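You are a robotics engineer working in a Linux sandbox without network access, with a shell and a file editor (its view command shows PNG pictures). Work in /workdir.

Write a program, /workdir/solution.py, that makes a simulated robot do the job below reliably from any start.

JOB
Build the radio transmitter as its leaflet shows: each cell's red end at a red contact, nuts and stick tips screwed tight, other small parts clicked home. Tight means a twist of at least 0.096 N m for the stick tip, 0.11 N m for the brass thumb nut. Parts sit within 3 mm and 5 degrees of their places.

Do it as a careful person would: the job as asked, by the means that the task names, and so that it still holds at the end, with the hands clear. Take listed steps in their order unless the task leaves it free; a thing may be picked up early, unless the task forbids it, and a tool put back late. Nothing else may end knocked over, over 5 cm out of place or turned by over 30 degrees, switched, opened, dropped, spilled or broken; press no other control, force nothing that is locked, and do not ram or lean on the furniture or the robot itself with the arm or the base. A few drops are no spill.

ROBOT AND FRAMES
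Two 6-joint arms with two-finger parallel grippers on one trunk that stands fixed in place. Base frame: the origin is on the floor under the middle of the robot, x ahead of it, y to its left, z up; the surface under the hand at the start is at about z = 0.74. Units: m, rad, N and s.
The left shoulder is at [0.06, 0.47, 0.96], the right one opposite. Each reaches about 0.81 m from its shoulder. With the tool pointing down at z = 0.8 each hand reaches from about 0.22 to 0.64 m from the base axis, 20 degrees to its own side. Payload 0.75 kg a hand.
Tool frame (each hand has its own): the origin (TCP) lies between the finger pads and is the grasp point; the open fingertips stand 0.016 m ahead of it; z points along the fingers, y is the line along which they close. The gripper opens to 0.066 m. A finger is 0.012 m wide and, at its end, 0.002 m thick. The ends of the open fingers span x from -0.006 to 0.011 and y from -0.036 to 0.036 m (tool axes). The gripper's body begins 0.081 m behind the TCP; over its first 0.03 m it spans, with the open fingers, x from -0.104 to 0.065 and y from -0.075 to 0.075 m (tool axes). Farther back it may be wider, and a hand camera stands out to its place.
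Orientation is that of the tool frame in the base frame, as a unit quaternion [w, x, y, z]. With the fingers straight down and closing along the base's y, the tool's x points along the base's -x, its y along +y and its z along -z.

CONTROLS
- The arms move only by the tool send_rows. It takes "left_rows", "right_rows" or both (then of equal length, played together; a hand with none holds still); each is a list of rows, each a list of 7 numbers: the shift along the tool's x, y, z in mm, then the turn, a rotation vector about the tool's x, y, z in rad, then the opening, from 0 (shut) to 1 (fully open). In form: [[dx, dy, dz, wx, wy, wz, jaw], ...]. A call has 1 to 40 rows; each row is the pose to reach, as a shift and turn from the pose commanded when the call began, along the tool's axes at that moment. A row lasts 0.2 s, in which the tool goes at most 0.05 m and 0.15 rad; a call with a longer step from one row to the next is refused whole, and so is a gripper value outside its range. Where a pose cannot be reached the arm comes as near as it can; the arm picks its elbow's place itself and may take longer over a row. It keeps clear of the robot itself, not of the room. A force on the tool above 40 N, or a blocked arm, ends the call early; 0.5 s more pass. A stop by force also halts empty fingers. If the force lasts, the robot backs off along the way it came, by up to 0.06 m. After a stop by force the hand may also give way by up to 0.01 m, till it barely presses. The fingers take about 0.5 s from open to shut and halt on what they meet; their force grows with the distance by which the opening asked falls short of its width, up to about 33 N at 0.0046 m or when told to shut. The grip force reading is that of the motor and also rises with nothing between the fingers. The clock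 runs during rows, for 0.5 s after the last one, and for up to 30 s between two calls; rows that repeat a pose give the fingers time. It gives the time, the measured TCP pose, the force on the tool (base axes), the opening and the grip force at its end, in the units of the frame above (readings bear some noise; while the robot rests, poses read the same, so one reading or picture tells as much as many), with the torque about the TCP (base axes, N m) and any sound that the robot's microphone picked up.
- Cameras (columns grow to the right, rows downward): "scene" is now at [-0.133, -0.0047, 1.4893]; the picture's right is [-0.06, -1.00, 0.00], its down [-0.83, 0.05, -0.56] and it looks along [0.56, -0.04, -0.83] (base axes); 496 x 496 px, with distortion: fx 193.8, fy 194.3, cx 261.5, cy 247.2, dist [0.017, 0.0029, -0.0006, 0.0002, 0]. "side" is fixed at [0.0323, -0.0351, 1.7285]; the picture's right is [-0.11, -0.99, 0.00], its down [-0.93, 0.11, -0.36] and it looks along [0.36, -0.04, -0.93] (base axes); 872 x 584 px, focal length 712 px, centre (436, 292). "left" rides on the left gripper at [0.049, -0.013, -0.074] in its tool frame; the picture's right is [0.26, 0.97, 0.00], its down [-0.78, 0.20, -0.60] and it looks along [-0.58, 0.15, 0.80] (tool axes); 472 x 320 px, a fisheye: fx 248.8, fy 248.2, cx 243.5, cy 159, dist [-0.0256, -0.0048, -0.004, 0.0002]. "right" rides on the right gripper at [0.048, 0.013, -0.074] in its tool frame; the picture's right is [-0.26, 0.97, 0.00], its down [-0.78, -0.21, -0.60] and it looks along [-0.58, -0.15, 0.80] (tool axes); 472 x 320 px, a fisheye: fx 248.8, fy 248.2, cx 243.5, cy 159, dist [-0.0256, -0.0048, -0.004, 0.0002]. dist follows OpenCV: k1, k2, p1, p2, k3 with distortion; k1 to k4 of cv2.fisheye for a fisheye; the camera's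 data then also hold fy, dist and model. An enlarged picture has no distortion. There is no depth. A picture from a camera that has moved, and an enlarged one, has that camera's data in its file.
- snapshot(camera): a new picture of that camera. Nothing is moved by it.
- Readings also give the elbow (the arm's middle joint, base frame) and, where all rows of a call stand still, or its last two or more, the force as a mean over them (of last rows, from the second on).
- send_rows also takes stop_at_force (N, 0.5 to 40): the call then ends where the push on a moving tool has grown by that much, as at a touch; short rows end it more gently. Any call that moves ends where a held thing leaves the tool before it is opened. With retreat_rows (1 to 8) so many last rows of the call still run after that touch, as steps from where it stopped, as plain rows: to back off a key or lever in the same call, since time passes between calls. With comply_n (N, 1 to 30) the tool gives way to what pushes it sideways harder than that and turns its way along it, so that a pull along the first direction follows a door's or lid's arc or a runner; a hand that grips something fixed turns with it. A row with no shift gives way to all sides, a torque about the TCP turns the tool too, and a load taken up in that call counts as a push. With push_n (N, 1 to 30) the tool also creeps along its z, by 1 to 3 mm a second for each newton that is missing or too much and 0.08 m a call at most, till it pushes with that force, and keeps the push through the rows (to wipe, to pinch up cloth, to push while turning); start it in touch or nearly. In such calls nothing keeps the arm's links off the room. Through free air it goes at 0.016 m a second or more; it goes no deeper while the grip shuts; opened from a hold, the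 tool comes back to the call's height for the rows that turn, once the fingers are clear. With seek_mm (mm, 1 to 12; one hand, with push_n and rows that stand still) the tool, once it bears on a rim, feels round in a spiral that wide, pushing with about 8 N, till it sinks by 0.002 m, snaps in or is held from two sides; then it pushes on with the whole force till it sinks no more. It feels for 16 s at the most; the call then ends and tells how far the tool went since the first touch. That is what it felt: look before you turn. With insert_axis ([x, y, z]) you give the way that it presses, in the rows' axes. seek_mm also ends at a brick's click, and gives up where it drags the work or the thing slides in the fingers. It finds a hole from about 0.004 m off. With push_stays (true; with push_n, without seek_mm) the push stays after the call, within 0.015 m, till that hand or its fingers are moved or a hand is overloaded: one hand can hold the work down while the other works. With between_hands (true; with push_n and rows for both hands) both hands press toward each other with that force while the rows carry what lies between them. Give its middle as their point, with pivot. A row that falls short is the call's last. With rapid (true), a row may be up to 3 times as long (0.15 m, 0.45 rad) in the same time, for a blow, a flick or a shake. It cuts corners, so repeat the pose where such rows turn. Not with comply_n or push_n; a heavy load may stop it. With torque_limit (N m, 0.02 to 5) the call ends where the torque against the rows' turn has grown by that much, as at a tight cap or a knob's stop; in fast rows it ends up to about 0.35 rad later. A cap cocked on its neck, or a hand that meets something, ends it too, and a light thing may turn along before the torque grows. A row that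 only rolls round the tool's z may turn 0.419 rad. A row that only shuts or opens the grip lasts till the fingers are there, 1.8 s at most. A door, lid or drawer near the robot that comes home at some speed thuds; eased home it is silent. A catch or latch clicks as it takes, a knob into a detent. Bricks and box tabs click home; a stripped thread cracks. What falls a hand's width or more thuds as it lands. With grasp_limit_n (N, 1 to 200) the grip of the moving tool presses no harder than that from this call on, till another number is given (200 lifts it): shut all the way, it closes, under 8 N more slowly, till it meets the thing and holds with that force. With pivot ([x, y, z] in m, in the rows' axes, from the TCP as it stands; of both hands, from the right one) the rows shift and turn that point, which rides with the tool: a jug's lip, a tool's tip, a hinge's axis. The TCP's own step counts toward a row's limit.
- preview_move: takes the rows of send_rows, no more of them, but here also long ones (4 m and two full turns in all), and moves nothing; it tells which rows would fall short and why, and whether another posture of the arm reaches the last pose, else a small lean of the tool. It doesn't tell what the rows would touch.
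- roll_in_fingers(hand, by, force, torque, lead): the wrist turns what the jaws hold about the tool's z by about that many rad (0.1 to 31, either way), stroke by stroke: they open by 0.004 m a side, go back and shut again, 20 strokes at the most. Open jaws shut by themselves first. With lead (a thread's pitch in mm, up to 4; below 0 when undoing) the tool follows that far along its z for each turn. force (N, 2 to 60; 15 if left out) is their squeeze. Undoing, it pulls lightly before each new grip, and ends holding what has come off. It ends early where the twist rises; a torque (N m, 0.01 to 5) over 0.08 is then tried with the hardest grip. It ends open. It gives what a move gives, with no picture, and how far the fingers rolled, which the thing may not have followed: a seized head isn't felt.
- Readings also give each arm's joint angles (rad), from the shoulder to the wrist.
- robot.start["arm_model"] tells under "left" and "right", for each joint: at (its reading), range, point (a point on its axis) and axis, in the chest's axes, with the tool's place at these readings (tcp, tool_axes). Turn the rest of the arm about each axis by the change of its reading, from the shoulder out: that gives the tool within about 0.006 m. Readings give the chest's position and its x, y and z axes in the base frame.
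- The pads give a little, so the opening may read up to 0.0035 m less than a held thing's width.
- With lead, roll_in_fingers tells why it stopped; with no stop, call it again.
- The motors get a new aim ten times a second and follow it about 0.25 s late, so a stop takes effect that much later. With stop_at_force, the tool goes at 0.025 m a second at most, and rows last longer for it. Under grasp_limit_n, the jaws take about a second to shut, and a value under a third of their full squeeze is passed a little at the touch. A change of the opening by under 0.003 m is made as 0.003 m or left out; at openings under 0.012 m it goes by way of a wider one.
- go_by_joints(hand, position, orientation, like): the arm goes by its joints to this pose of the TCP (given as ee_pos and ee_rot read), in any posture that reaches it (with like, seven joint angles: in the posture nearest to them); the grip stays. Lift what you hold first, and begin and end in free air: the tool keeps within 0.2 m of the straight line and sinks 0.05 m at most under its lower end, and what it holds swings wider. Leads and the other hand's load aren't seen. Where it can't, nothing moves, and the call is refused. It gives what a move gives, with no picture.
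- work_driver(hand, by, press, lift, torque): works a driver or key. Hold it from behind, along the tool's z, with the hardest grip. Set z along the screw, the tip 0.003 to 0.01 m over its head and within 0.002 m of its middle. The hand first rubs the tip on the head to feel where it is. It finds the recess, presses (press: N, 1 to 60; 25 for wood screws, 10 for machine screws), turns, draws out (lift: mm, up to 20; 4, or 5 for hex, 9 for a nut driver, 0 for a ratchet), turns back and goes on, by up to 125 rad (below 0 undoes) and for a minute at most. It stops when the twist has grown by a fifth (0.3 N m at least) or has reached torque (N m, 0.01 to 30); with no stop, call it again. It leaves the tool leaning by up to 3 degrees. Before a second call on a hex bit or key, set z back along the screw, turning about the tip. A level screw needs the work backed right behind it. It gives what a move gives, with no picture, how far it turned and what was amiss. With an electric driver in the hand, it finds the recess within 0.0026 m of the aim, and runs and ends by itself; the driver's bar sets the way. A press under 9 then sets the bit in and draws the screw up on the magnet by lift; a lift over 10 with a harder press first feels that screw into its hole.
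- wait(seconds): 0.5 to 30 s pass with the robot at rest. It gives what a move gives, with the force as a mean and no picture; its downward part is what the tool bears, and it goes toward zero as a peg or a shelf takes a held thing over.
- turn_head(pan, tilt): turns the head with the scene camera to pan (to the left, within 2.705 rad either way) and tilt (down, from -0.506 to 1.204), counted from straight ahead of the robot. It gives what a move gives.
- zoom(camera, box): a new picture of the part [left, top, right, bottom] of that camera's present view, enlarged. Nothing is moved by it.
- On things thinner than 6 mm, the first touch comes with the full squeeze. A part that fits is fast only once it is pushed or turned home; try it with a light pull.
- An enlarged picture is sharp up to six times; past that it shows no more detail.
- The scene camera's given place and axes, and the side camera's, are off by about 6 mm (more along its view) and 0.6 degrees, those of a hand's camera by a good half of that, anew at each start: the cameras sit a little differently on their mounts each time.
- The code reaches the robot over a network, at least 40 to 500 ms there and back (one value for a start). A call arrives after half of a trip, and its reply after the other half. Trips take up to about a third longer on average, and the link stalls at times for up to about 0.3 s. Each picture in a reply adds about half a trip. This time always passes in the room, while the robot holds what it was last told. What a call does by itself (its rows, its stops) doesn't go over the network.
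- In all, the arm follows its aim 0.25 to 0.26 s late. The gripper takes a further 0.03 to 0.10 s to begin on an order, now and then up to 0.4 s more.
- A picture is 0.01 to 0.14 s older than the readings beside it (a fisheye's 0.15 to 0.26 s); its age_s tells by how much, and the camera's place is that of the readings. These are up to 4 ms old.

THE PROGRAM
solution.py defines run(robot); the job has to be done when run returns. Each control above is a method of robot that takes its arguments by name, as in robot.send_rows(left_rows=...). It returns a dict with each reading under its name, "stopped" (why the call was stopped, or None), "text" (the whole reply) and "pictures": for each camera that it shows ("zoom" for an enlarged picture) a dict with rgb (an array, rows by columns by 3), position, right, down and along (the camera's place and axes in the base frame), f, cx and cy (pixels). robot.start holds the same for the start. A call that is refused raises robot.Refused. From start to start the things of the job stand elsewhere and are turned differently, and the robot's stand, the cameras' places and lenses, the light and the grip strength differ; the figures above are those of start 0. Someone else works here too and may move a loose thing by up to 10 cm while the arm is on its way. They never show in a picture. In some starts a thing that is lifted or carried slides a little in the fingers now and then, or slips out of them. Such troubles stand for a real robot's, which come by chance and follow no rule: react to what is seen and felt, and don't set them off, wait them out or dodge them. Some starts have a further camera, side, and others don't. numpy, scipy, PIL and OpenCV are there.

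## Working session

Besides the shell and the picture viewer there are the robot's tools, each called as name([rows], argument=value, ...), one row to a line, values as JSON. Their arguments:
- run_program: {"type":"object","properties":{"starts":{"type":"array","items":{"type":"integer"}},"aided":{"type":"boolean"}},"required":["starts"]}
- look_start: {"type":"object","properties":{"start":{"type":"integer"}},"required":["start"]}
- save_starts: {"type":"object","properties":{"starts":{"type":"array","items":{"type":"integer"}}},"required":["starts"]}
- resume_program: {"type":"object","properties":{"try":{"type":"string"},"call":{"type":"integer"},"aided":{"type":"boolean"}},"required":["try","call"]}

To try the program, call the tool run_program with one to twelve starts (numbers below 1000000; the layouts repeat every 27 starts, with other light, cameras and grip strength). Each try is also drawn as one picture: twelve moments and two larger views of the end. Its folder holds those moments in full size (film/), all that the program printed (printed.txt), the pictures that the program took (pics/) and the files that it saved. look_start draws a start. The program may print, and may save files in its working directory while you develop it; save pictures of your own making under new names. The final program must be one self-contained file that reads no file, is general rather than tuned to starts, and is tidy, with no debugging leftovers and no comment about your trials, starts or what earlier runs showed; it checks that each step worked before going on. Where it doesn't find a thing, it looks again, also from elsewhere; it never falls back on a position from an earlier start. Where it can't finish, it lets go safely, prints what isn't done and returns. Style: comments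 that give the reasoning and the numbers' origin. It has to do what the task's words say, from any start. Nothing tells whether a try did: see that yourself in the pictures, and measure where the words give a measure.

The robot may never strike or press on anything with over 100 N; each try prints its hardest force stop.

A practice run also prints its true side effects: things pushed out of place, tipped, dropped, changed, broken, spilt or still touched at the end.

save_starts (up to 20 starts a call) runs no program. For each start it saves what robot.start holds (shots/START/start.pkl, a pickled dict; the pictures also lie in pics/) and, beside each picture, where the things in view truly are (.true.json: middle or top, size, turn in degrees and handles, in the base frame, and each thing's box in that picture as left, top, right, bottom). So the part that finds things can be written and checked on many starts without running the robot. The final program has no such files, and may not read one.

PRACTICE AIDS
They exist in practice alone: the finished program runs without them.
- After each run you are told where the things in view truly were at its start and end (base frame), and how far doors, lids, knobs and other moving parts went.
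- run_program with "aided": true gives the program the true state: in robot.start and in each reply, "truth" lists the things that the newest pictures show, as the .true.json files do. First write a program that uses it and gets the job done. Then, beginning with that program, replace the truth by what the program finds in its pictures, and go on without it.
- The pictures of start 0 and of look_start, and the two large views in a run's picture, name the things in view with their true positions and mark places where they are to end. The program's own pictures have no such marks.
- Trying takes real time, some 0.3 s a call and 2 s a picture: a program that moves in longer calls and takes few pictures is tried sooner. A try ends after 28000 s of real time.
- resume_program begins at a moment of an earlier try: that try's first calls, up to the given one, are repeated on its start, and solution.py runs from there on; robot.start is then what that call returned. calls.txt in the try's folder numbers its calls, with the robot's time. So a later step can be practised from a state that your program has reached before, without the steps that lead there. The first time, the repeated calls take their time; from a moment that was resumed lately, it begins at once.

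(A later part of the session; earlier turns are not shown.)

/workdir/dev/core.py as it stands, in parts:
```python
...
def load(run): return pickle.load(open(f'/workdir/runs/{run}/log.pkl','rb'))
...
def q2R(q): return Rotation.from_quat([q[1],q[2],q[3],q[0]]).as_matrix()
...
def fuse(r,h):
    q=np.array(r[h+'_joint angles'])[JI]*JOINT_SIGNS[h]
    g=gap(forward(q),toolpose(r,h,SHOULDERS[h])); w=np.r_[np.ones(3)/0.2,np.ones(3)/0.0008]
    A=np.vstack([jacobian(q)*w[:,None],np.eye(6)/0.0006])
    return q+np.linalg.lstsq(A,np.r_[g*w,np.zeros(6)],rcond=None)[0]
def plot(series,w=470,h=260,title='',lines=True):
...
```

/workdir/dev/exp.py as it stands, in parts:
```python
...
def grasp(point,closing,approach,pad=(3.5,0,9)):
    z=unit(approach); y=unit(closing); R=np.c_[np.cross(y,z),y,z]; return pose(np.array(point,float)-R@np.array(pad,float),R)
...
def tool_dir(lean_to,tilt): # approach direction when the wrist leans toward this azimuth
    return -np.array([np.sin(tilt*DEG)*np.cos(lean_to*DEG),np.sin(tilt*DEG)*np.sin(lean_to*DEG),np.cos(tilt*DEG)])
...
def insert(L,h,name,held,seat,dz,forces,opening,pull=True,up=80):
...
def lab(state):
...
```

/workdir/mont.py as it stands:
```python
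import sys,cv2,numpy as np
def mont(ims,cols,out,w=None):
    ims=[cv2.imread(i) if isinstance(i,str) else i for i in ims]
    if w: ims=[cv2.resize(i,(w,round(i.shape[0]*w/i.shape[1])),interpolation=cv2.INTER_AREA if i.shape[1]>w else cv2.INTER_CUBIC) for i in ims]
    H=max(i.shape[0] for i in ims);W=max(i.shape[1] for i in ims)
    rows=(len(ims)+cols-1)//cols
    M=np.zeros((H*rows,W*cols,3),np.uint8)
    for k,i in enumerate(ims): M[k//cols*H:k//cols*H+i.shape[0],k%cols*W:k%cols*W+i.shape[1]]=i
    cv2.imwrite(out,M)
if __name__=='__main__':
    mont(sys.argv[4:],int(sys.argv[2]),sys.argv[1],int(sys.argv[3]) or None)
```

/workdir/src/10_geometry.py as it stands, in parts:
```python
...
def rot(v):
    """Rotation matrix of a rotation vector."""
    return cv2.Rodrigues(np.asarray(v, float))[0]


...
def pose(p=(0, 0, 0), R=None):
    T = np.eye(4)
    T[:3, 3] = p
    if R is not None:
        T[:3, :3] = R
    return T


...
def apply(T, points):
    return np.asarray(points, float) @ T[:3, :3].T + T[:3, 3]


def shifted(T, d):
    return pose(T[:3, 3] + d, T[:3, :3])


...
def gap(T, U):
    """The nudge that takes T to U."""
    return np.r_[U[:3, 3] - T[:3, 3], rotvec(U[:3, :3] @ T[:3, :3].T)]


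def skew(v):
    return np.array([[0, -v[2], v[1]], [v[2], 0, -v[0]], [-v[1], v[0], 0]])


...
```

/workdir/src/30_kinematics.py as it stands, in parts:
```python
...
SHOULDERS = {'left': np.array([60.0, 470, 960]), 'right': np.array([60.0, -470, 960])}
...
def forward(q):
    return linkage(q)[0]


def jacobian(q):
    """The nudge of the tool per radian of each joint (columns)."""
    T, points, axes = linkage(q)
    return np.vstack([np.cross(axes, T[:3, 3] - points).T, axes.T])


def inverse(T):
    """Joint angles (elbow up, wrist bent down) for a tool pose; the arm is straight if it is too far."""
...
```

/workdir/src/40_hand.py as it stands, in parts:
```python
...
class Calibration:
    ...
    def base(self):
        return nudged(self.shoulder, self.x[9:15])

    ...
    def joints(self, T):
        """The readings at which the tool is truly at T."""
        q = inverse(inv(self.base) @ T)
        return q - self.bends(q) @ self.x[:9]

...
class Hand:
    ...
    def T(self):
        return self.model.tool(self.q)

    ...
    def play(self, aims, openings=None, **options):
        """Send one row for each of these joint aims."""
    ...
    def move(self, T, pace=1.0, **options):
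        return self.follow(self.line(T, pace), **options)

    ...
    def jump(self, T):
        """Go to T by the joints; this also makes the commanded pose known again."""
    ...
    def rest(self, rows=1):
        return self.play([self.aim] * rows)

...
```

resume_program(try="013_start1", call=157, aided=true)

```text
start 1: the program ran to its end; ended at 288 s after 89 calls; force stops 0; side effects: none; picture: runs/020_start1/film.png
truly, at the start (base frame, m): stick unit middle [0.595, -0.07, 0.776], turned -98.0 degrees; stick unit middle [0.592, -0.288, 0.776], turned -64.0 degrees; transmitter cover middle [0.51, 0.185, 0.773], turned 0.0 degrees; lithium cell middle [0.286, 0.205, 0.757], turned 4.0 degrees; stick tip middle [0.32, -0.17, 0.758], turned -90.0 degrees; trim knob middle [0.594, -0.137, 0.756], turned -74.0 degrees; brass thumb nut middle [0.34, -0.299, 0.754], turned -76.0 degrees; lithium cell middle [0.331, 0.087, 0.757], turned -3.0 degrees; stick tip middle [0.431, -0.189, 0.755], turned 29.0 degrees; trim knob middle [0.571, -0.22, 0.756], turned -157.0 degrees; brass thumb nut middle [0.475, -0.287, 0.754], turned -162.0 degrees; display module middle [0.357, -0.219, 0.757], turned 34.0 degrees; radio module middle [0.513, -0.147, 0.76], turned 124.0 degrees; transmitter aerial middle [0.435, -0.275, 0.794], turned -90.0 degrees; folded club t-shirt middle [0.43, -0.468, 0.771], turned -89.0 degrees; folded club t-shirt middle [0.438, -0.463, 0.75], turned -91.0 degrees
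truly, at the end (base frame, m): stick unit middle [0.595, -0.07, 0.776], turned -98.0 degrees; stick unit middle [0.592, -0.288, 0.776], turned -64.0 degrees; transmitter cover middle [0.51, 0.185, 0.773], turned 0.0 degrees; lithium cell middle [0.286, 0.205, 0.757], turned 4.0 degrees; stick tip middle [0.32, -0.17, 0.758], turned -90.0 degrees; trim knob middle [0.594, -0.137, 0.756], turned -74.0 degrees; brass thumb nut middle [0.34, -0.299, 0.754], turned -76.0 degrees; lithium cell middle [0.331, 0.087, 0.757], turned -3.0 degrees; stick tip middle [0.43, -0.188, 0.754], turned 119.0 degrees; trim knob middle [0.571, -0.22, 0.756], turned -157.0 degrees; brass thumb nut middle [0.475, -0.287, 0.754], turned -162.0 degrees; display module middle [0.357, -0.219, 0.757], turned 34.0 degrees; radio module middle [0.513, -0.147, 0.76], turned 124.0 degrees; transmitter aerial middle [0.424, -0.286, 0.794], turned -90.0 degrees; grey project board middle [0.455, -0.02, 0.75], turned -90.0 degrees; transmitter case middle [0.485, -0.02, 0.773], turned -90.0 degrees
right 530 [-0.1   0.48  0.43] (1.7 -0.9 0.1) (0.0 -1.6 -2.8) (0.2 -1.1 -0.8) (-1.2 0.8 0.1) (-0.7 1.1 0.8) (0.5 0.3 -2.0) (0.2 0.0 -0.7) (0.2 0.0 1.1) (-0.6 0.2 0.0) (0.6 -0.5 -0.9)
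right 556 [-1.    0.76  0.08] (-0.5 -1.7 -1.9) (-1.4 0.5 -2.4) (-0.8 0.4 -1.6) (-0.1 -1.1 0.2) (0.4 0.3 0.3) (0.6 0.5 -0.5) (0.8 0.3 1.4) (-0.3 0.7 -0.1) (-0.6 -1.1 -2.2) (-0.8 -1.3 -2.2)
right 574 [-1.3   0.44 -0.08] (-0.1 -1.1 -1.4) (-0.7 -1.2 -2.6) (-1.0 0.7 -0.6) (-0.3 0.8 -0.6) (-0.1 0.6 1.7) (0.7 -1.0 -0.9) (0.9 -1.0 0.9) (0.3 0.0 -1.4) (0.1 0.0 -1.6) (-0.1 -0.1 -1.7)
right 415 [-0.15  0.48 -0.16] (-1.0 -1.0 1.0) (-1.1 -1.2 -1.8) (0.6 0.2 0.6) (0.9 0.8 1.0) (-0.2 -0.1 -0.9) (-0.5 -0.4 0.1) (-0.4 -0.2 -0.2) (-0.2 -0.2 -1.0) (0.8 0.5 -1.0) (-0.3 0.1 -1.2)
left 606 [-0.62  0.01 -0.31] (-3.2 0.7 2.5) (-0.2 0.1 -3.4) (-1.4 1.3 -11.9) (-0.5 0.9 -4.8) (1.1 -0.2 8.6) (0.1 -1.2 7.3) (-3.2 2.6 -20.0) (2.8 -0.2 12.1) (0.1 -0.2 1.7) (0.2 -0.3 3.5)
left 604 [-0.27  0.99  0.06] (-3.5 1.7 -2.9) (-0.6 -1.2 -0.5) (0.1 -1.8 0.5) (0.9 0.5 0.6) (1.2 0.4 0.2) (0.2 0.6 -0.7) (0.0 -0.1 0.1) (-0.1 -0.2 1.0) (0.1 -0.2 -0.4) (0.3 0.1 -0.4)
left 570 [-0.52 -0.41  0.08] (0.3 -0.2 -2.3) (0.2 0.1 -1.4) (-0.9 1.4 -1.5) (0.5 -0.2 1.3) (0.1 0.4 0.2) (-0.1 0.5 1.2) (-1.2 -1.1 -1.3) (-1.2 -0.1 0.2) (-0.0 0.4 -0.5) (0.7 0.6 -0.6)
left 444 [0.56 0.03 0.16] (0.4 -1.1 1.1) (-0.7 0.1 -0.9) (-0.5 1.2 -1.0) (0.1 -0.4 1.3) (-0.8 0.6 -1.7) (-1.3 0.2 0.1) (-0.2 0.8 -0.2) (0.5 -1.0 -0.2) (0.9 0.1 -0.3) (-0.1 -0.1 -0.5)
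calls 246
```

```bash
cd /workdir; cat > /tmp/a.py <<'E'
import sys; sys.path.insert(0,'/workdir/dev')
from core import *
log=load('020_start1')['log']
aim={};last={}
np.set_printoptions(precision=1)
n=0
for l in log:
    k=l['k']
    if l['name']=='go_by_joints':
        h=k['hand']; aim[h]=pose(np.array(k['position'])*1000-SHOULDERS[h],q2R(k['orientation'])); last[h]=fuse(l['r'],h); print('jump',h,last[h]); n+=1; continue
    h='left' if 'left_rows' in k else 'right'
    row=np.array(k[h+'_rows'][-1]); new=aim[h]@pose(row[:3],rot(row[3:6])); q=fuse(l['r'],h)
    if n in (1,4,9): print('daim',(inverse(new)-inverse(aim[h]))*1000,'dq',(q-last[h])*1000,'lag',(q-inverse(new))*1000, len(k[h+'_rows']))
    aim[h]=new; last[h]=q
E
python3 /tmp/a.py; tail -5 runs/020_start1/calls.txt | cut -c1-300
```

```text
jump right [ 0.8  0.7  1.1  0.   0.9 -0.2]
daim [  -5.6   46.6   74.8    7.7 -107.   -11.7] dq [ -10.2   48.8   55.5   11.2 -107.   -13.9] lag [-1.3 10.  -5.8  1.2  9.8 -2.6] 4
daim [ 0.   5.2  0.  12.4  0.  -9.3] dq [-0.1  7.5  4.1  5.  -1.5  0.2] lag [-1.3 12.4 -1.6 -6.2  8.2  6.9] 2
daim [ -0.    1.4  -0.    8.   -6.9 -10.4] dq [-0.1  0.2  4.8  3.2 -9.7 -8.6] lag [ -1.5  11.1   3.2 -11.1   5.4   8.6] 2
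daim [ 0.   7.4  0.   6.4 -6.3 -4. ] dq [  0.4   4.3   0.1  14.3  -4.4 -12.4] lag [-1.1  8.   3.2 -3.1  7.4  0.2] 2
daim [-2.2  5.7  0.  -0.  -4.7  0. ] dq [-0.4  4.2  0.9  2.  -6.8 -3.4] lag [ 0.7  6.5  4.1 -1.1  5.3 -3.1] 2
daim [ -0.    4.6   0.  -13.3  -1.3  13.7] dq [ 0.   8.7 -0.3 -9.4 -6.6 13.4] lag [ 0.8 10.5  3.8  2.8 -0.1 -3.4] 2
daim [ 0.   0.   1.4 -0.   0.  -6.2] dq [-0.   0.8  0.6  0.   0.7 -0. ] lag [ 0.8 11.4  3.   2.8  0.6  2.8] 2
daim [-0.   2.1  0.  -0.  -0.5 -2.4] dq [ 0.   0.2  0.2 -0.  -0.  -0. ] lag [0.8 9.4 3.2 2.8 1.1 5.2] 2
daim [ 0.   3.1  0.  -0.   0.  -2.6] dq [ -0.1   1.6   0.6   5.5   0.3 -14.2] lag [ 0.6  7.9  3.7  8.3  1.3 -6.4] 2
daim [ 0.   0.2 -0.  -8.3 -4.9 13.1] dq [-0.1  0.5  3.  -8.3 -7.   7.7] lag [  0.6   8.2   6.7   8.4  -0.8 -11.8] 2
jump right [ 0.8  0.8  0.9  0.   0.9 -0.2]
jump right [ 0.7  0.9  0.7 -0.   1.5 -0.2]
jump right [ 0.7  0.3  1.8 -0.   1.  -0.2]
daim [   2.4   97.4   44.7   -2.1 -119.4    1.9] dq [  -1.6   68.    50.1    1.1 -120.1   -2.3] lag [-0.1  0.4  2.6  0.2  5.7 -0.4] 4
daim [  0.    9.7   0.    0.  -13.2   2.9] dq [-0.3 14.   0.4  0.1 -9.2  0. ] lag [-0.4  4.7  3.   0.4  9.7 -3.3] 2
daim [-0.   2.8  0.   3.3 -9.5 -0. ] dq [ -0.5   1.1   0.1   1.7 -11.4  -2.4] lag [-0.8  3.1  3.1 -1.2  7.8 -5.7] 2
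daim [ 0.   8.7  0.   1.  -3.   0. ] dq [ 0.7  5.7  1.4 -0.5 -9.2  2.4] lag [-0.1  0.1  4.5 -2.7  1.6 -3.3] 2
daim [ 0.   8.3  2.1  0.  -3.9  0. ] dq [-0.4 12.  -0.1  0.8 -1.4  0.4] lag [-0.6  3.8  2.2 -1.9  4.1 -3. ] 2
daim [ 0.   2.5  0.   0.  -2.9 -5.8] dq [ 0.2  2.2  0.2 -0.3  0.1  0.1] lag [-0.4  3.4  2.4 -2.3  7.   2.9] 2
daim [ 0.   5.1  0.   0.  -6.7 -1.7] dq [ 0.4  5.4  0.5 -0.2 -5.8 -0.4] lag [-0.   3.7  2.9 -2.5  7.9  4.2] 2
daim [ 0.   4.3  0.   0.  -5.1 -1.7] dq [-0.3  6.8 -0.3  0.  -5.  -9. ] lag [-0.3  6.3  2.6 -2.5  8.  -3.1] 2
daim [-0.  -0.  -0.   0.  -1.4 11.5] dq [ 0.1 -0.   0.3 -1.1 -6.5 14.1] lag [-0.2  6.2  2.9 -3.6  2.9 -0.5] 2
daim [ 0.4  0.   0.  -0.  10.2 -8.7] dq [-0.3  0.4  0.2  3.2  4.9 -5. ] lag [-0.9  6.6  3.  -0.4 -2.4  3.1] 2
jump right [ 0.1 -0.3  2.  -0.   1.4  0. ]
jump left [-0.7  1.1  0.2 -0.1  1.6  0.1]
jump left [-0.7  1.1  0.3 -0.1  1.8  0.1]
jump left [-0.9  0.9  0.8 -0.1  1.1 -0. ]
jump left [-0.8  0.4  1.6 -0.1  1.1  0.1]
daim [  -4.3   93.5   44.5    3.6 -120.5   -3.5] dq [  -3.9   68.7   38.5    2.7 -106.7    0.2] lag [ 0.5  7.1 -8.  -0.7  9.3  3.8] 4
daim [ 0.   9.2  0.   3.4 -1.  -3.9] dq [-0.1  9.9  2.5 -0.2 -3.4 -0.4] lag [ 0.4  7.7 -5.6 -4.4  7.   7.2] 2
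daim [-0.   4.7  0.   2.2 -5.9 -3. ] dq [ -0.    5.1   3.8   4.9  -6.8 -12.3] lag [ 0.4  8.1 -1.8 -1.7  6.1 -2.1] 2
daim [ 0.   4.4  0.  -6.8 -8.9 12.7] dq [ -0.1   0.1   2.4  -2.8 -12.3   9.1] lag [ 0.3  3.9  0.6  2.2  2.6 -5.8] 2
daim [-0.   9.7  0.   0.  -4.6  0.7] dq [-0.2 12.1  2.6  0.2 -6.5  4.3] lag [ 0.1  6.3  3.2  2.5  0.7 -2.1] 2
daim [-0.   0.6 -0.   0.  -5.3 -7.8] dq [ -1.5   0.4   0.1   0.   -0.3 -11.1] lag [-1.5  6.1  3.3  2.5  5.7 -5.5] 2
daim [ 0.   4.7  0.   8.4 -8.5  6.4] dq [ 0.2  5.9 -1.2  6.8 -3.3  6.8] lag [-1.3  7.2  2.1  0.9 10.8 -5.1] 2
daim [ -1.    4.1   0.    0.   -6.6 -10.2] dq [  0.1   4.4   0.2  -3.7 -12.2   1.3] lag [-0.2  7.6  2.3 -2.8  5.2  6.4] 2
daim [ -0.    0.    0.    5.8  10.6 -10.1] dq [ -0.2  -0.3   0.9   6.6   1.1 -11.4] lag [-0.4  7.3  3.1 -1.9 -4.2  5.1] 2
daim [ 0.   0.   0.  -8.5  2.8  8.3] dq [-0.2  0.4  0.3 -4.6  1.4  1.2] lag [-0.6  7.7  3.4  1.9 -5.6 -2. ] 2
242 283.5 s send_rows
243 284.6 s send_rows
244 285.6 s send_rows
245 286.7 s send_rows
246 287.7 s send_rows
```

```bash
cd /workdir; cat > solution.py <<'E'
import sys; sys.path.insert(0,'/workdir/dev')
from exp import *
@lab('013_start1')
def run(L):
    h=L.H['right']; d=tool_dir(-125,25); cl=np.cross(d,tool_dir(-125,35))
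    P=min([grasp((-12,0,100),s*cl,d) for s in (1,-1)],key=lambda T:abs(h.model.joints(T)[5]))
    res=[]
    for step,rows,n in [(0.25,1,24),(1,1,16),(3,1,12),(3,12,12),(0,1,5)]:
        h.jump(shifted(P,[0,0,70])); h.move(shifted(P,[0,0,40]),0.5); h.rest(15); A=forward(h.aim); o=[(h.aim,h.q)]
        for i in range(n):
            h.play([inverse(shifted(A,[0,0,-step*(i+(k+1)/rows)])) for k in range(rows)]+[inverse(shifted(A,[0,0,-step*(i+1)]))]*5); o.append((h.aim,h.q))
        res.append(np.array(o))
    pickle.dump(res,open('res.pkl','wb'))
E
```

```text
(no output)
```

resume_program(try="013_start1", call=157)

```text
start 1: the program ran to its end; ended at 368 s after 84 calls; force stops 0; side effects: none; picture: runs/021_start1/film.png
truly, at the start (base frame, m): stick unit middle [0.595, -0.07, 0.776], turned -98.0 degrees; stick unit middle [0.592, -0.288, 0.776], turned -64.0 degrees; transmitter cover middle [0.51, 0.185, 0.773], turned 0.0 degrees; lithium cell middle [0.286, 0.205, 0.757], turned 4.0 degrees; stick tip middle [0.32, -0.17, 0.758], turned -90.0 degrees; trim knob middle [0.594, -0.137, 0.756], turned -74.0 degrees; brass thumb nut middle [0.34, -0.299, 0.754], turned -76.0 degrees; lithium cell middle [0.331, 0.087, 0.757], turned -3.0 degrees; stick tip middle [0.431, -0.189, 0.755], turned 29.0 degrees; trim knob middle [0.571, -0.22, 0.756], turned -157.0 degrees; brass thumb nut middle [0.475, -0.287, 0.754], turned -162.0 degrees; display module middle [0.357, -0.219, 0.757], turned 34.0 degrees; radio module middle [0.513, -0.147, 0.76], turned 124.0 degrees; transmitter aerial middle [0.435, -0.275, 0.794], turned -90.0 degrees; folded club t-shirt middle [0.43, -0.468, 0.771], turned -89.0 degrees; folded club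 t-shirt middle [0.438, -0.463, 0.75], turned -91.0 degrees
truly, at the end (base frame, m): stick unit middle [0.595, -0.07, 0.776], turned -98.0 degrees; stick unit middle [0.592, -0.288, 0.776], turned -64.0 degrees; transmitter cover middle [0.51, 0.185, 0.773], turned 0.0 degrees; lithium cell middle [0.286, 0.205, 0.757], turned 4.0 degrees; stick tip middle [0.32, -0.17, 0.758], turned -90.0 degrees; trim knob middle [0.594, -0.137, 0.756], turned -74.0 degrees; brass thumb nut middle [0.34, -0.299, 0.754], turned -76.0 degrees; lithium cell middle [0.331, 0.087, 0.757], turned -3.0 degrees; stick tip middle [0.43, -0.188, 0.754], turned 119.0 degrees; trim knob middle [0.571, -0.22, 0.756], turned -157.0 degrees; brass thumb nut middle [0.475, -0.287, 0.754], turned -162.0 degrees; display module middle [0.357, -0.219, 0.757], turned 34.0 degrees; radio module middle [0.513, -0.147, 0.76], turned 124.0 degrees; transmitter aerial middle [0.424, -0.286, 0.794], turned -90.0 degrees; transmitter case middle [0.485, -0.02, 0.773], turned -90.0 degrees; grey project board middle [0.455, -0.02, 0.75], turned -90.0 degrees
calls 241
```

```bash
cd /workdir; cat > /tmp/a.py <<'E'
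import sys; sys.path.insert(0,'/workdir/dev')
from core import *
res=pickle.load(open('/workdir/runs/021_start1/res.pkl','rb')); ims=[]
for r in res[:4]:
    lag=(r[:,1]-r[:,0])*1000; x=np.arange(len(r)); g=np.array([gap(forward(a),forward(q)) for a,q in r])
    ims.append(plot([(x,lag[:,j]) for j in range(6)],400,230,'lag b r g o m gray'))
    ims.append(plot([(x,g[:,j]-g[0,j]) for j in range(3)],400,230,'pos'))
    ims.append(plot([(x,g[:,j]*1000) for j in range(3,6)],400,230,'rot'))
mont(ims,3,'/tmp/m1.png')
E
python3 /tmp/a.py
```

```text
(no output)
```

View /tmp/m1.png

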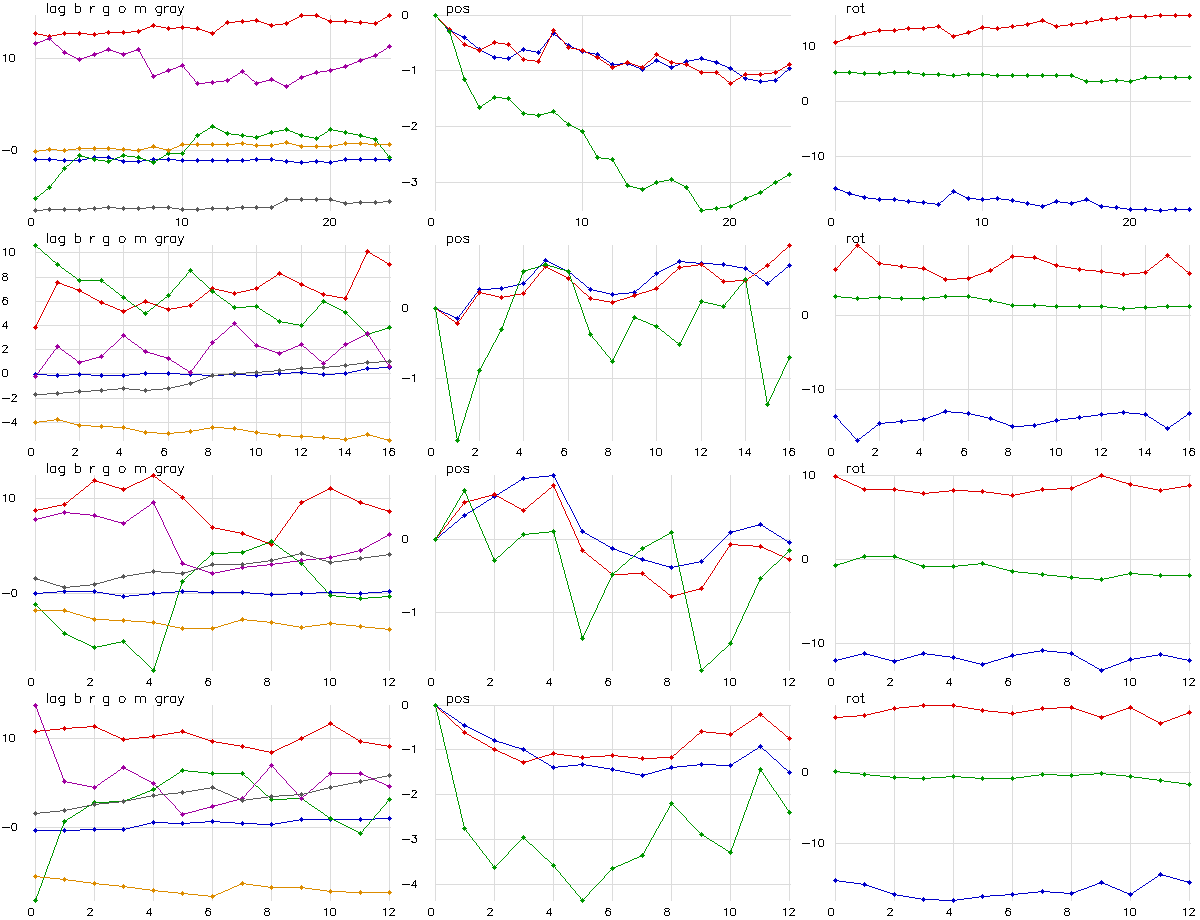

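```bash
cd /workdir; cat > /tmp/a.py <<'E'
import sys; sys.path.insert(0,'/workdir/dev')
from core import *
ims=[]
for run in ('020_start1','021_start1'):
  log=load(run)['log']
  aim={};D=[]
  for l in log:
    k=l['k']
    if l['name']=='go_by_joints':
        h=k['hand']; aim[h]=pose(np.array(k['position'])*1000-SHOULDERS[h],q2R(k['orientation'])); continue
    h='left' if 'left_rows' in k else 'right'
    row=np.array(k[h+'_rows'][-1]); new=aim[h]@pose(row[:3],rot(row[3:6])); q=fuse(l['r'],h); aim[h]=new
    r=l['r']; F=np.array(r.get(h+'_mean force',r[h+'_contact_force'])); M=np.array(r[h+'_ft_torque'])
    tau=jacobian(q).T@np.r_[F/1000,M]
    if q[2]>0.7: D.append(np.r_[(q-inverse(new))*1000,tau])
  D=np.array(D)
  for j in range(6): ims.append(plot([(D[:,j],D[:,6+j])],400,230,'%s j%d'%(run,j),lines=False))
mont(ims,3,'/tmp/m1.png')
print(log[-1]['r']['text'])
E
python3 /tmp/a.py
```

```text
time_s: 367.6
left_ee_pos: [0.3346, 0.4158, 1.011]
left_ee_rot: [-0.006, 0.017, 0.999, -0.043]
left_contact_force: [-1.0, 0.3, -0.3]
left_mean force: [-0.04, 0.15, -0.04]
left_ft_torque: [-0.02, -0.01, -0.01]
left_gripper_width: 0.0659
left_finger_force: 0.0
left_joint angles: [0.133, -0.244, 0.0, 2.002, 0.089, 1.389, 0.08]
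left_elbow: [0.045, 0.472, 1.2652]
right_ee_pos: [0.4682, -0.0148, 0.8936]
right_ee_rot: [0.207, -0.478, 0.85, 0.085]
right_contact_force: [0.3, -0.5, 1.3]
right_mean force: [0.27, 0.17, 0.69]
right_ft_torque: [-0.07, 0.0, -0.05]
right_gripper_width: 0.0659
right_finger_force: 0.1
right_joint angles: [0.829, 0.686, 0.0, 1.159, 0.044, 0.85, -0.218]
right_elbow: [0.219, -0.2961, 1.1549]
right joints allow a turn about the tool's z of: [3.142, -2.793]
chest position: [-0.0, 0.0002, 0.96]
chest axes: [[1.0, 0.0, 0.0], [0.0, 1.0, 0.0], [0.0, 0.0, 1.0]]
head pan, tilt: [0.089, 0.922]
```

View /tmp/m1.png

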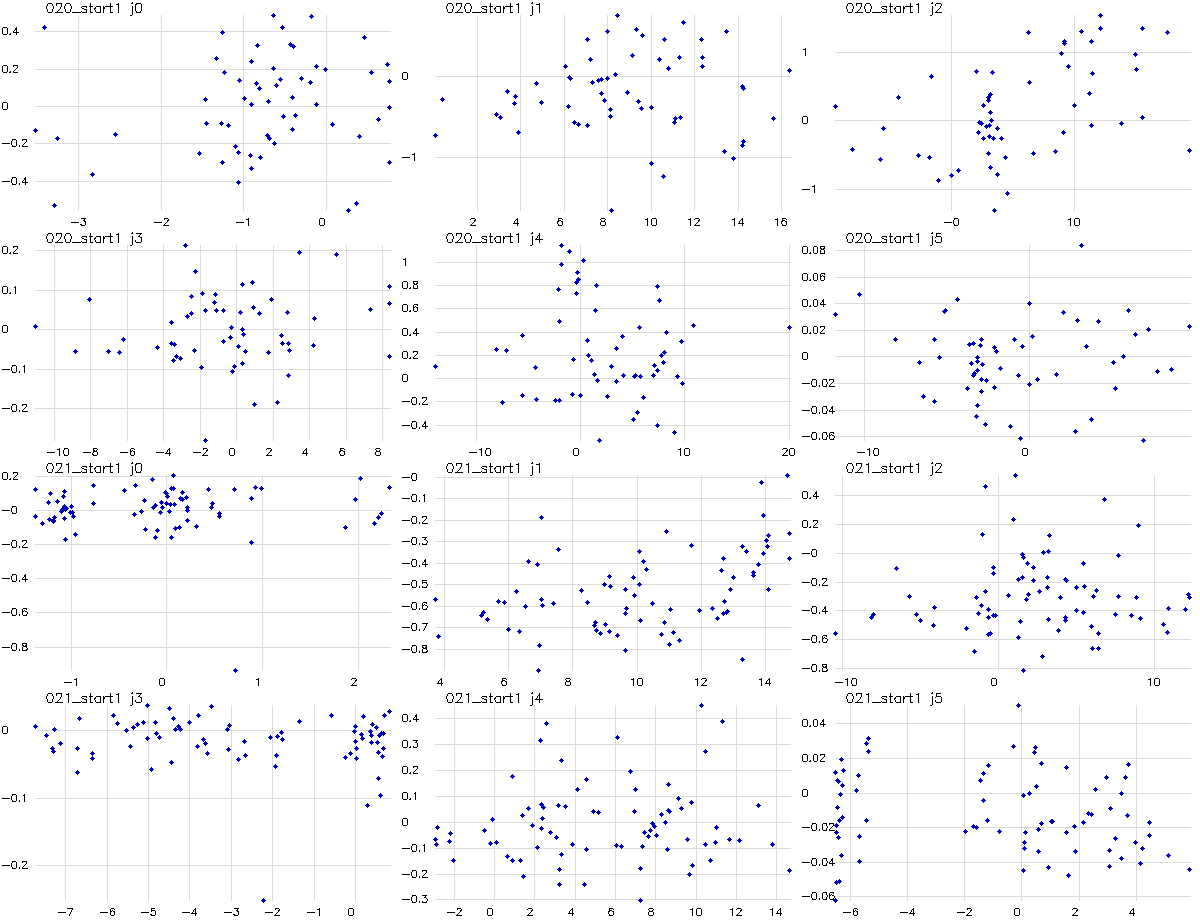

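```bash
cd /workdir; cat > solution.py <<'E'
import sys; sys.path.insert(0,'/workdir/dev')
from exp import *
def stepA(h,T,dz,g):
    e=apply(T,PAD)-apply(h.T,PAD); e[2]=dz; e[:2]*=g
    aim=inverse(shifted(forward(h.aim),h.model.base[:3,:3].T@e)); h.play([aim]*2)
def stepB(h,T,dz,g):
    e=apply(T,PAD)-apply(h.T,PAD); e[2]=dz; e[:2]*=g
    J=jacobian(h.q); J[:3]-=skew(h.T[:3,:3]@PAD)@J[3:]; w=np.r_[4,4,2,np.full(3,1/0.03)]; J=J*w[:,None]
    aim=h.aim+np.linalg.solve(J.T@J+np.diag(1/np.array([.05,.05,.004,.004,.02,.004])**2),J.T@(np.r_[e,0,0,0]*w)); h.play([aim]*2)
@lab('013_start1')
def run(L):
    res={}
    for side,p,az,tilt in [('right',(-12,0,90),-125,25),('right',(42,0,90),-130,28),('right',(6,-84,90),-130,0),('right',(-100,-200,60),-130,0),('left',(51,48,100),135,30),('left',(6,84,100),135,10),('left',(-44,-41,80),130,25),('left',(-150,150,60),130,0)]:
        h=L.H[side]
        if side=='left' and L.H['right'].T[1,3]>-400: L.H['right'].jump(L.park['right'])
        d=tool_dir(az,tilt); cl=np.cross(d,tool_dir(az,tilt+10))
        P=min([grasp(p,s*cl,d) for s in (1,-1)],key=lambda T:abs(h.model.joints(T)[5]))
        for name,f,g in (('A',stepA,1.0),('B',stepB,0.8)):
            h.move(shifted(P,[0,0,60])) if name!='A' else h.jump(shifted(P,[0,0,60]))
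            h.move(shifted(P,[0,0,10]),0.5); o=[apply(h.T,PAD)-apply(P,PAD)]
            for dz in (0,0,0,0,0,-1.5,-1.5,-1.5,-1.5,-1.5):
                f(h,P,dz,g); o.append(apply(h.T,PAD)-apply(P,PAD))
            res.setdefault(name,[]).append(o)
    for k,o in res.items():
        o=np.array(o); print(k); print(np.linalg.norm(o[...,:2],axis=2).round(1)); print('dz sd',np.diff(o[...,2],axis=1).std(0))
E
```

```text
(no output)
```

resume_program(try="013_start1", call=157)

```text
start 1: the program ran to its end; ended at 395 s after 193 calls; force stops 0; side effects: none; picture: runs/022_start1/film.png
truly, at the start (base frame, m): stick unit middle [0.595, -0.07, 0.776], turned -98.0 degrees; stick unit middle [0.592, -0.288, 0.776], turned -64.0 degrees; transmitter cover middle [0.51, 0.185, 0.773], turned 0.0 degrees; lithium cell middle [0.286, 0.205, 0.757], turned 4.0 degrees; stick tip middle [0.32, -0.17, 0.758], turned -90.0 degrees; trim knob middle [0.594, -0.137, 0.756], turned -74.0 degrees; brass thumb nut middle [0.34, -0.299, 0.754], turned -76.0 degrees; lithium cell middle [0.331, 0.087, 0.757], turned -3.0 degrees; stick tip middle [0.431, -0.189, 0.755], turned 29.0 degrees; trim knob middle [0.571, -0.22, 0.756], turned -157.0 degrees; brass thumb nut middle [0.475, -0.287, 0.754], turned -162.0 degrees; display module middle [0.357, -0.219, 0.757], turned 34.0 degrees; radio module middle [0.513, -0.147, 0.76], turned 124.0 degrees; transmitter aerial middle [0.435, -0.275, 0.794], turned -90.0 degrees; folded club t-shirt middle [0.43, -0.468, 0.771], turned -89.0 degrees; folded club t-shirt middle [0.438, -0.463, 0.75], turned -91.0 degrees
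truly, at the end (base frame, m): stick unit middle [0.595, -0.07, 0.776], turned -98.0 degrees; stick unit middle [0.592, -0.288, 0.776], turned -64.0 degrees; transmitter cover middle [0.51, 0.185, 0.773], turned 0.0 degrees; lithium cell middle [0.286, 0.205, 0.757], turned 4.0 degrees; stick tip middle [0.32, -0.17, 0.758], turned -90.0 degrees; trim knob middle [0.594, -0.137, 0.756], turned -74.0 degrees; brass thumb nut middle [0.34, -0.299, 0.754], turned -76.0 degrees; lithium cell middle [0.331, 0.087, 0.757], turned -3.0 degrees; stick tip middle [0.43, -0.188, 0.754], turned 119.0 degrees; trim knob middle [0.571, -0.22, 0.756], turned -157.0 degrees; brass thumb nut middle [0.475, -0.287, 0.754], turned -162.0 degrees; display module middle [0.357, -0.219, 0.757], turned 34.0 degrees; radio module middle [0.513, -0.147, 0.76], turned 124.0 degrees; transmitter aerial middle [0.424, -0.286, 0.794], turned -90.0 degrees; grey project board middle [0.455, -0.02, 0.75], turned -90.0 degrees; transmitter case middle [0.485, -0.02, 0.773], turned -90.0 degrees
A
[[2.2 2.1 1.  1.5 1.9 1.  1.  1.1 1.  0.9 1.5]
 [1.2 1.1 2.2 1.5 1.1 0.9 1.1 0.8 0.8 1.  0.8]
 [0.9 1.1 0.6 0.8 1.2 1.4 1.3 2.6 0.5 0.8 0.9]
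 [2.1 3.1 0.2 0.8 0.9 0.9 0.8 0.7 0.2 0.3 0.2]
 [1.  1.3 1.2 0.9 0.7 1.4 1.5 1.2 1.2 0.7 0.5]
 [2.4 2.4 1.4 1.4 1.3 0.5 0.7 0.7 0.9 1.1 0.9]
 [2.2 2.4 1.  0.8 1.5 1.6 1.6 0.6 0.8 0.4 0.4]
 [0.5 0.2 0.8 1.  1.  1.  1.1 1.  0.3 0.3 0.1]]
dz sd [1.39 1.26 0.3  0.92 0.7  0.47 1.07 1.27 0.62 1.29]
B
[[3.3 2.3 2.3 0.5 0.6 0.5 0.2 0.4 1.4 0.7 0.9]
 [0.3 0.7 0.8 0.8 1.  1.2 1.3 1.  1.3 1.5 0.9]
 [0.3 0.7 0.5 1.3 0.4 0.4 0.5 0.5 0.4 0.5 0.5]
 [3.7 3.1 1.4 2.3 2.  0.3 1.  1.3 1.1 1.2 1.4]
 [2.  2.6 0.6 0.6 0.3 0.2 0.7 1.2 0.3 0.4 1.1]
 [0.6 0.1 1.5 1.5 1.5 1.4 0.5 0.9 0.2 0.1 0.2]
 [1.9 2.5 0.6 1.2 1.2 0.6 0.8 0.8 0.8 0.6 1.1]
 [0.8 1.3 0.3 0.2 0.1 0.2 0.2 0.4 0.3 0.4 0.9]]
dz sd [0.99 0.84 0.92 0.89 0.37 0.8  0.85 0.81 0.77 1.1 ]
calls 350
```

```bash
cd /workdir; cat > solution.py <<'E'
import sys; sys.path.insert(0,'/workdir/dev')
from exp import *
@lab('013_start1')
def run(L):
    h=L.H['right']; d=tool_dir(-125,25); cl=np.cross(d,tool_dir(-125,35))
    P=min([grasp((-12,0,130),s*cl,d) for s in (1,-1)],key=lambda T:abs(h.model.joints(T)[5]))
    res=[]; h.jump(P); h.rest(10)
    for j,step in enumerate([1,1.5,2.5,2,2,2]):
        o=[(h.aim,h.q)]
        for s in [1]*14+[-1]*14+[1]*14+[-1]*8:
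            h.play([h.aim+np.eye(6)[j]*s*step/1000]*2); o.append((h.aim,h.q))
        res.append(np.array(o))
    pickle.dump(res,open('res.pkl','wb'))
E
```

```text
(no output)
```

resume_program(try="013_start1", call=157)

```text
start 1: the program ran to its end; ended at 489 s after 302 calls; force stops 0; side effects: none; picture: runs/023_start1/film.png
truly, at the start (base frame, m): stick unit middle [0.595, -0.07, 0.776], turned -98.0 degrees; stick unit middle [0.592, -0.288, 0.776], turned -64.0 degrees; transmitter cover middle [0.51, 0.185, 0.773], turned 0.0 degrees; lithium cell middle [0.286, 0.205, 0.757], turned 4.0 degrees; stick tip middle [0.32, -0.17, 0.758], turned -90.0 degrees; trim knob middle [0.594, -0.137, 0.756], turned -74.0 degrees; brass thumb nut middle [0.34, -0.299, 0.754], turned -76.0 degrees; lithium cell middle [0.331, 0.087, 0.757], turned -3.0 degrees; stick tip middle [0.431, -0.189, 0.755], turned 29.0 degrees; trim knob middle [0.571, -0.22, 0.756], turned -157.0 degrees; brass thumb nut middle [0.475, -0.287, 0.754], turned -162.0 degrees; display module middle [0.357, -0.219, 0.757], turned 34.0 degrees; radio module middle [0.513, -0.147, 0.76], turned 124.0 degrees; transmitter aerial middle [0.435, -0.275, 0.794], turned -90.0 degrees; folded club t-shirt middle [0.43, -0.468, 0.771], turned -89.0 degrees; folded club t-shirt middle [0.438, -0.463, 0.75], turned -91.0 degrees
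truly, at the end (base frame, m): stick unit middle [0.595, -0.07, 0.776], turned -98.0 degrees; stick unit middle [0.592, -0.288, 0.776], turned -64.0 degrees; transmitter cover middle [0.51, 0.185, 0.773], turned 0.0 degrees; lithium cell middle [0.286, 0.205, 0.757], turned 4.0 degrees; stick tip middle [0.32, -0.17, 0.758], turned -90.0 degrees; trim knob middle [0.594, -0.137, 0.756], turned -74.0 degrees; brass thumb nut middle [0.34, -0.299, 0.754], turned -76.0 degrees; lithium cell middle [0.331, 0.087, 0.757], turned -3.0 degrees; stick tip middle [0.43, -0.188, 0.754], turned 119.0 degrees; trim knob middle [0.571, -0.22, 0.756], turned -157.0 degrees; brass thumb nut middle [0.475, -0.287, 0.754], turned -162.0 degrees; display module middle [0.357, -0.219, 0.757], turned 34.0 degrees; radio module middle [0.513, -0.147, 0.76], turned 124.0 degrees; transmitter aerial middle [0.424, -0.286, 0.794], turned -90.0 degrees; transmitter case middle [0.485, -0.02, 0.773], turned -90.0 degrees; grey project board middle [0.455, -0.02, 0.75], turned -90.0 degrees
calls 459
```

```bash
cd /workdir; cat > /tmp/a.py <<'E'
import sys; sys.path.insert(0,'/workdir/dev')
from core import *
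res=pickle.load(open('/workdir/runs/023_start1/res.pkl','rb')); ims=[]
for j,r in enumerate(res):
    d=(r-r[0,0])*1000; x=np.arange(len(r))
    ims.append(plot([(d[:,0,j],d[:,1,j])],400,260,'j%d q vs aim'%j))
for j,r in enumerate(res):
    lag=(r[:,1]-r[:,0])*1000; x=np.arange(len(r))
    ims.append(plot([(x,lag[:,k]-lag[0,k]) for k in range(6)],400,260,'j%d lags b r g o m gray'%j))
mont(ims,3,'/tmp/m1.png')
E
python3 /tmp/a.py
```

```text
(no output)
```

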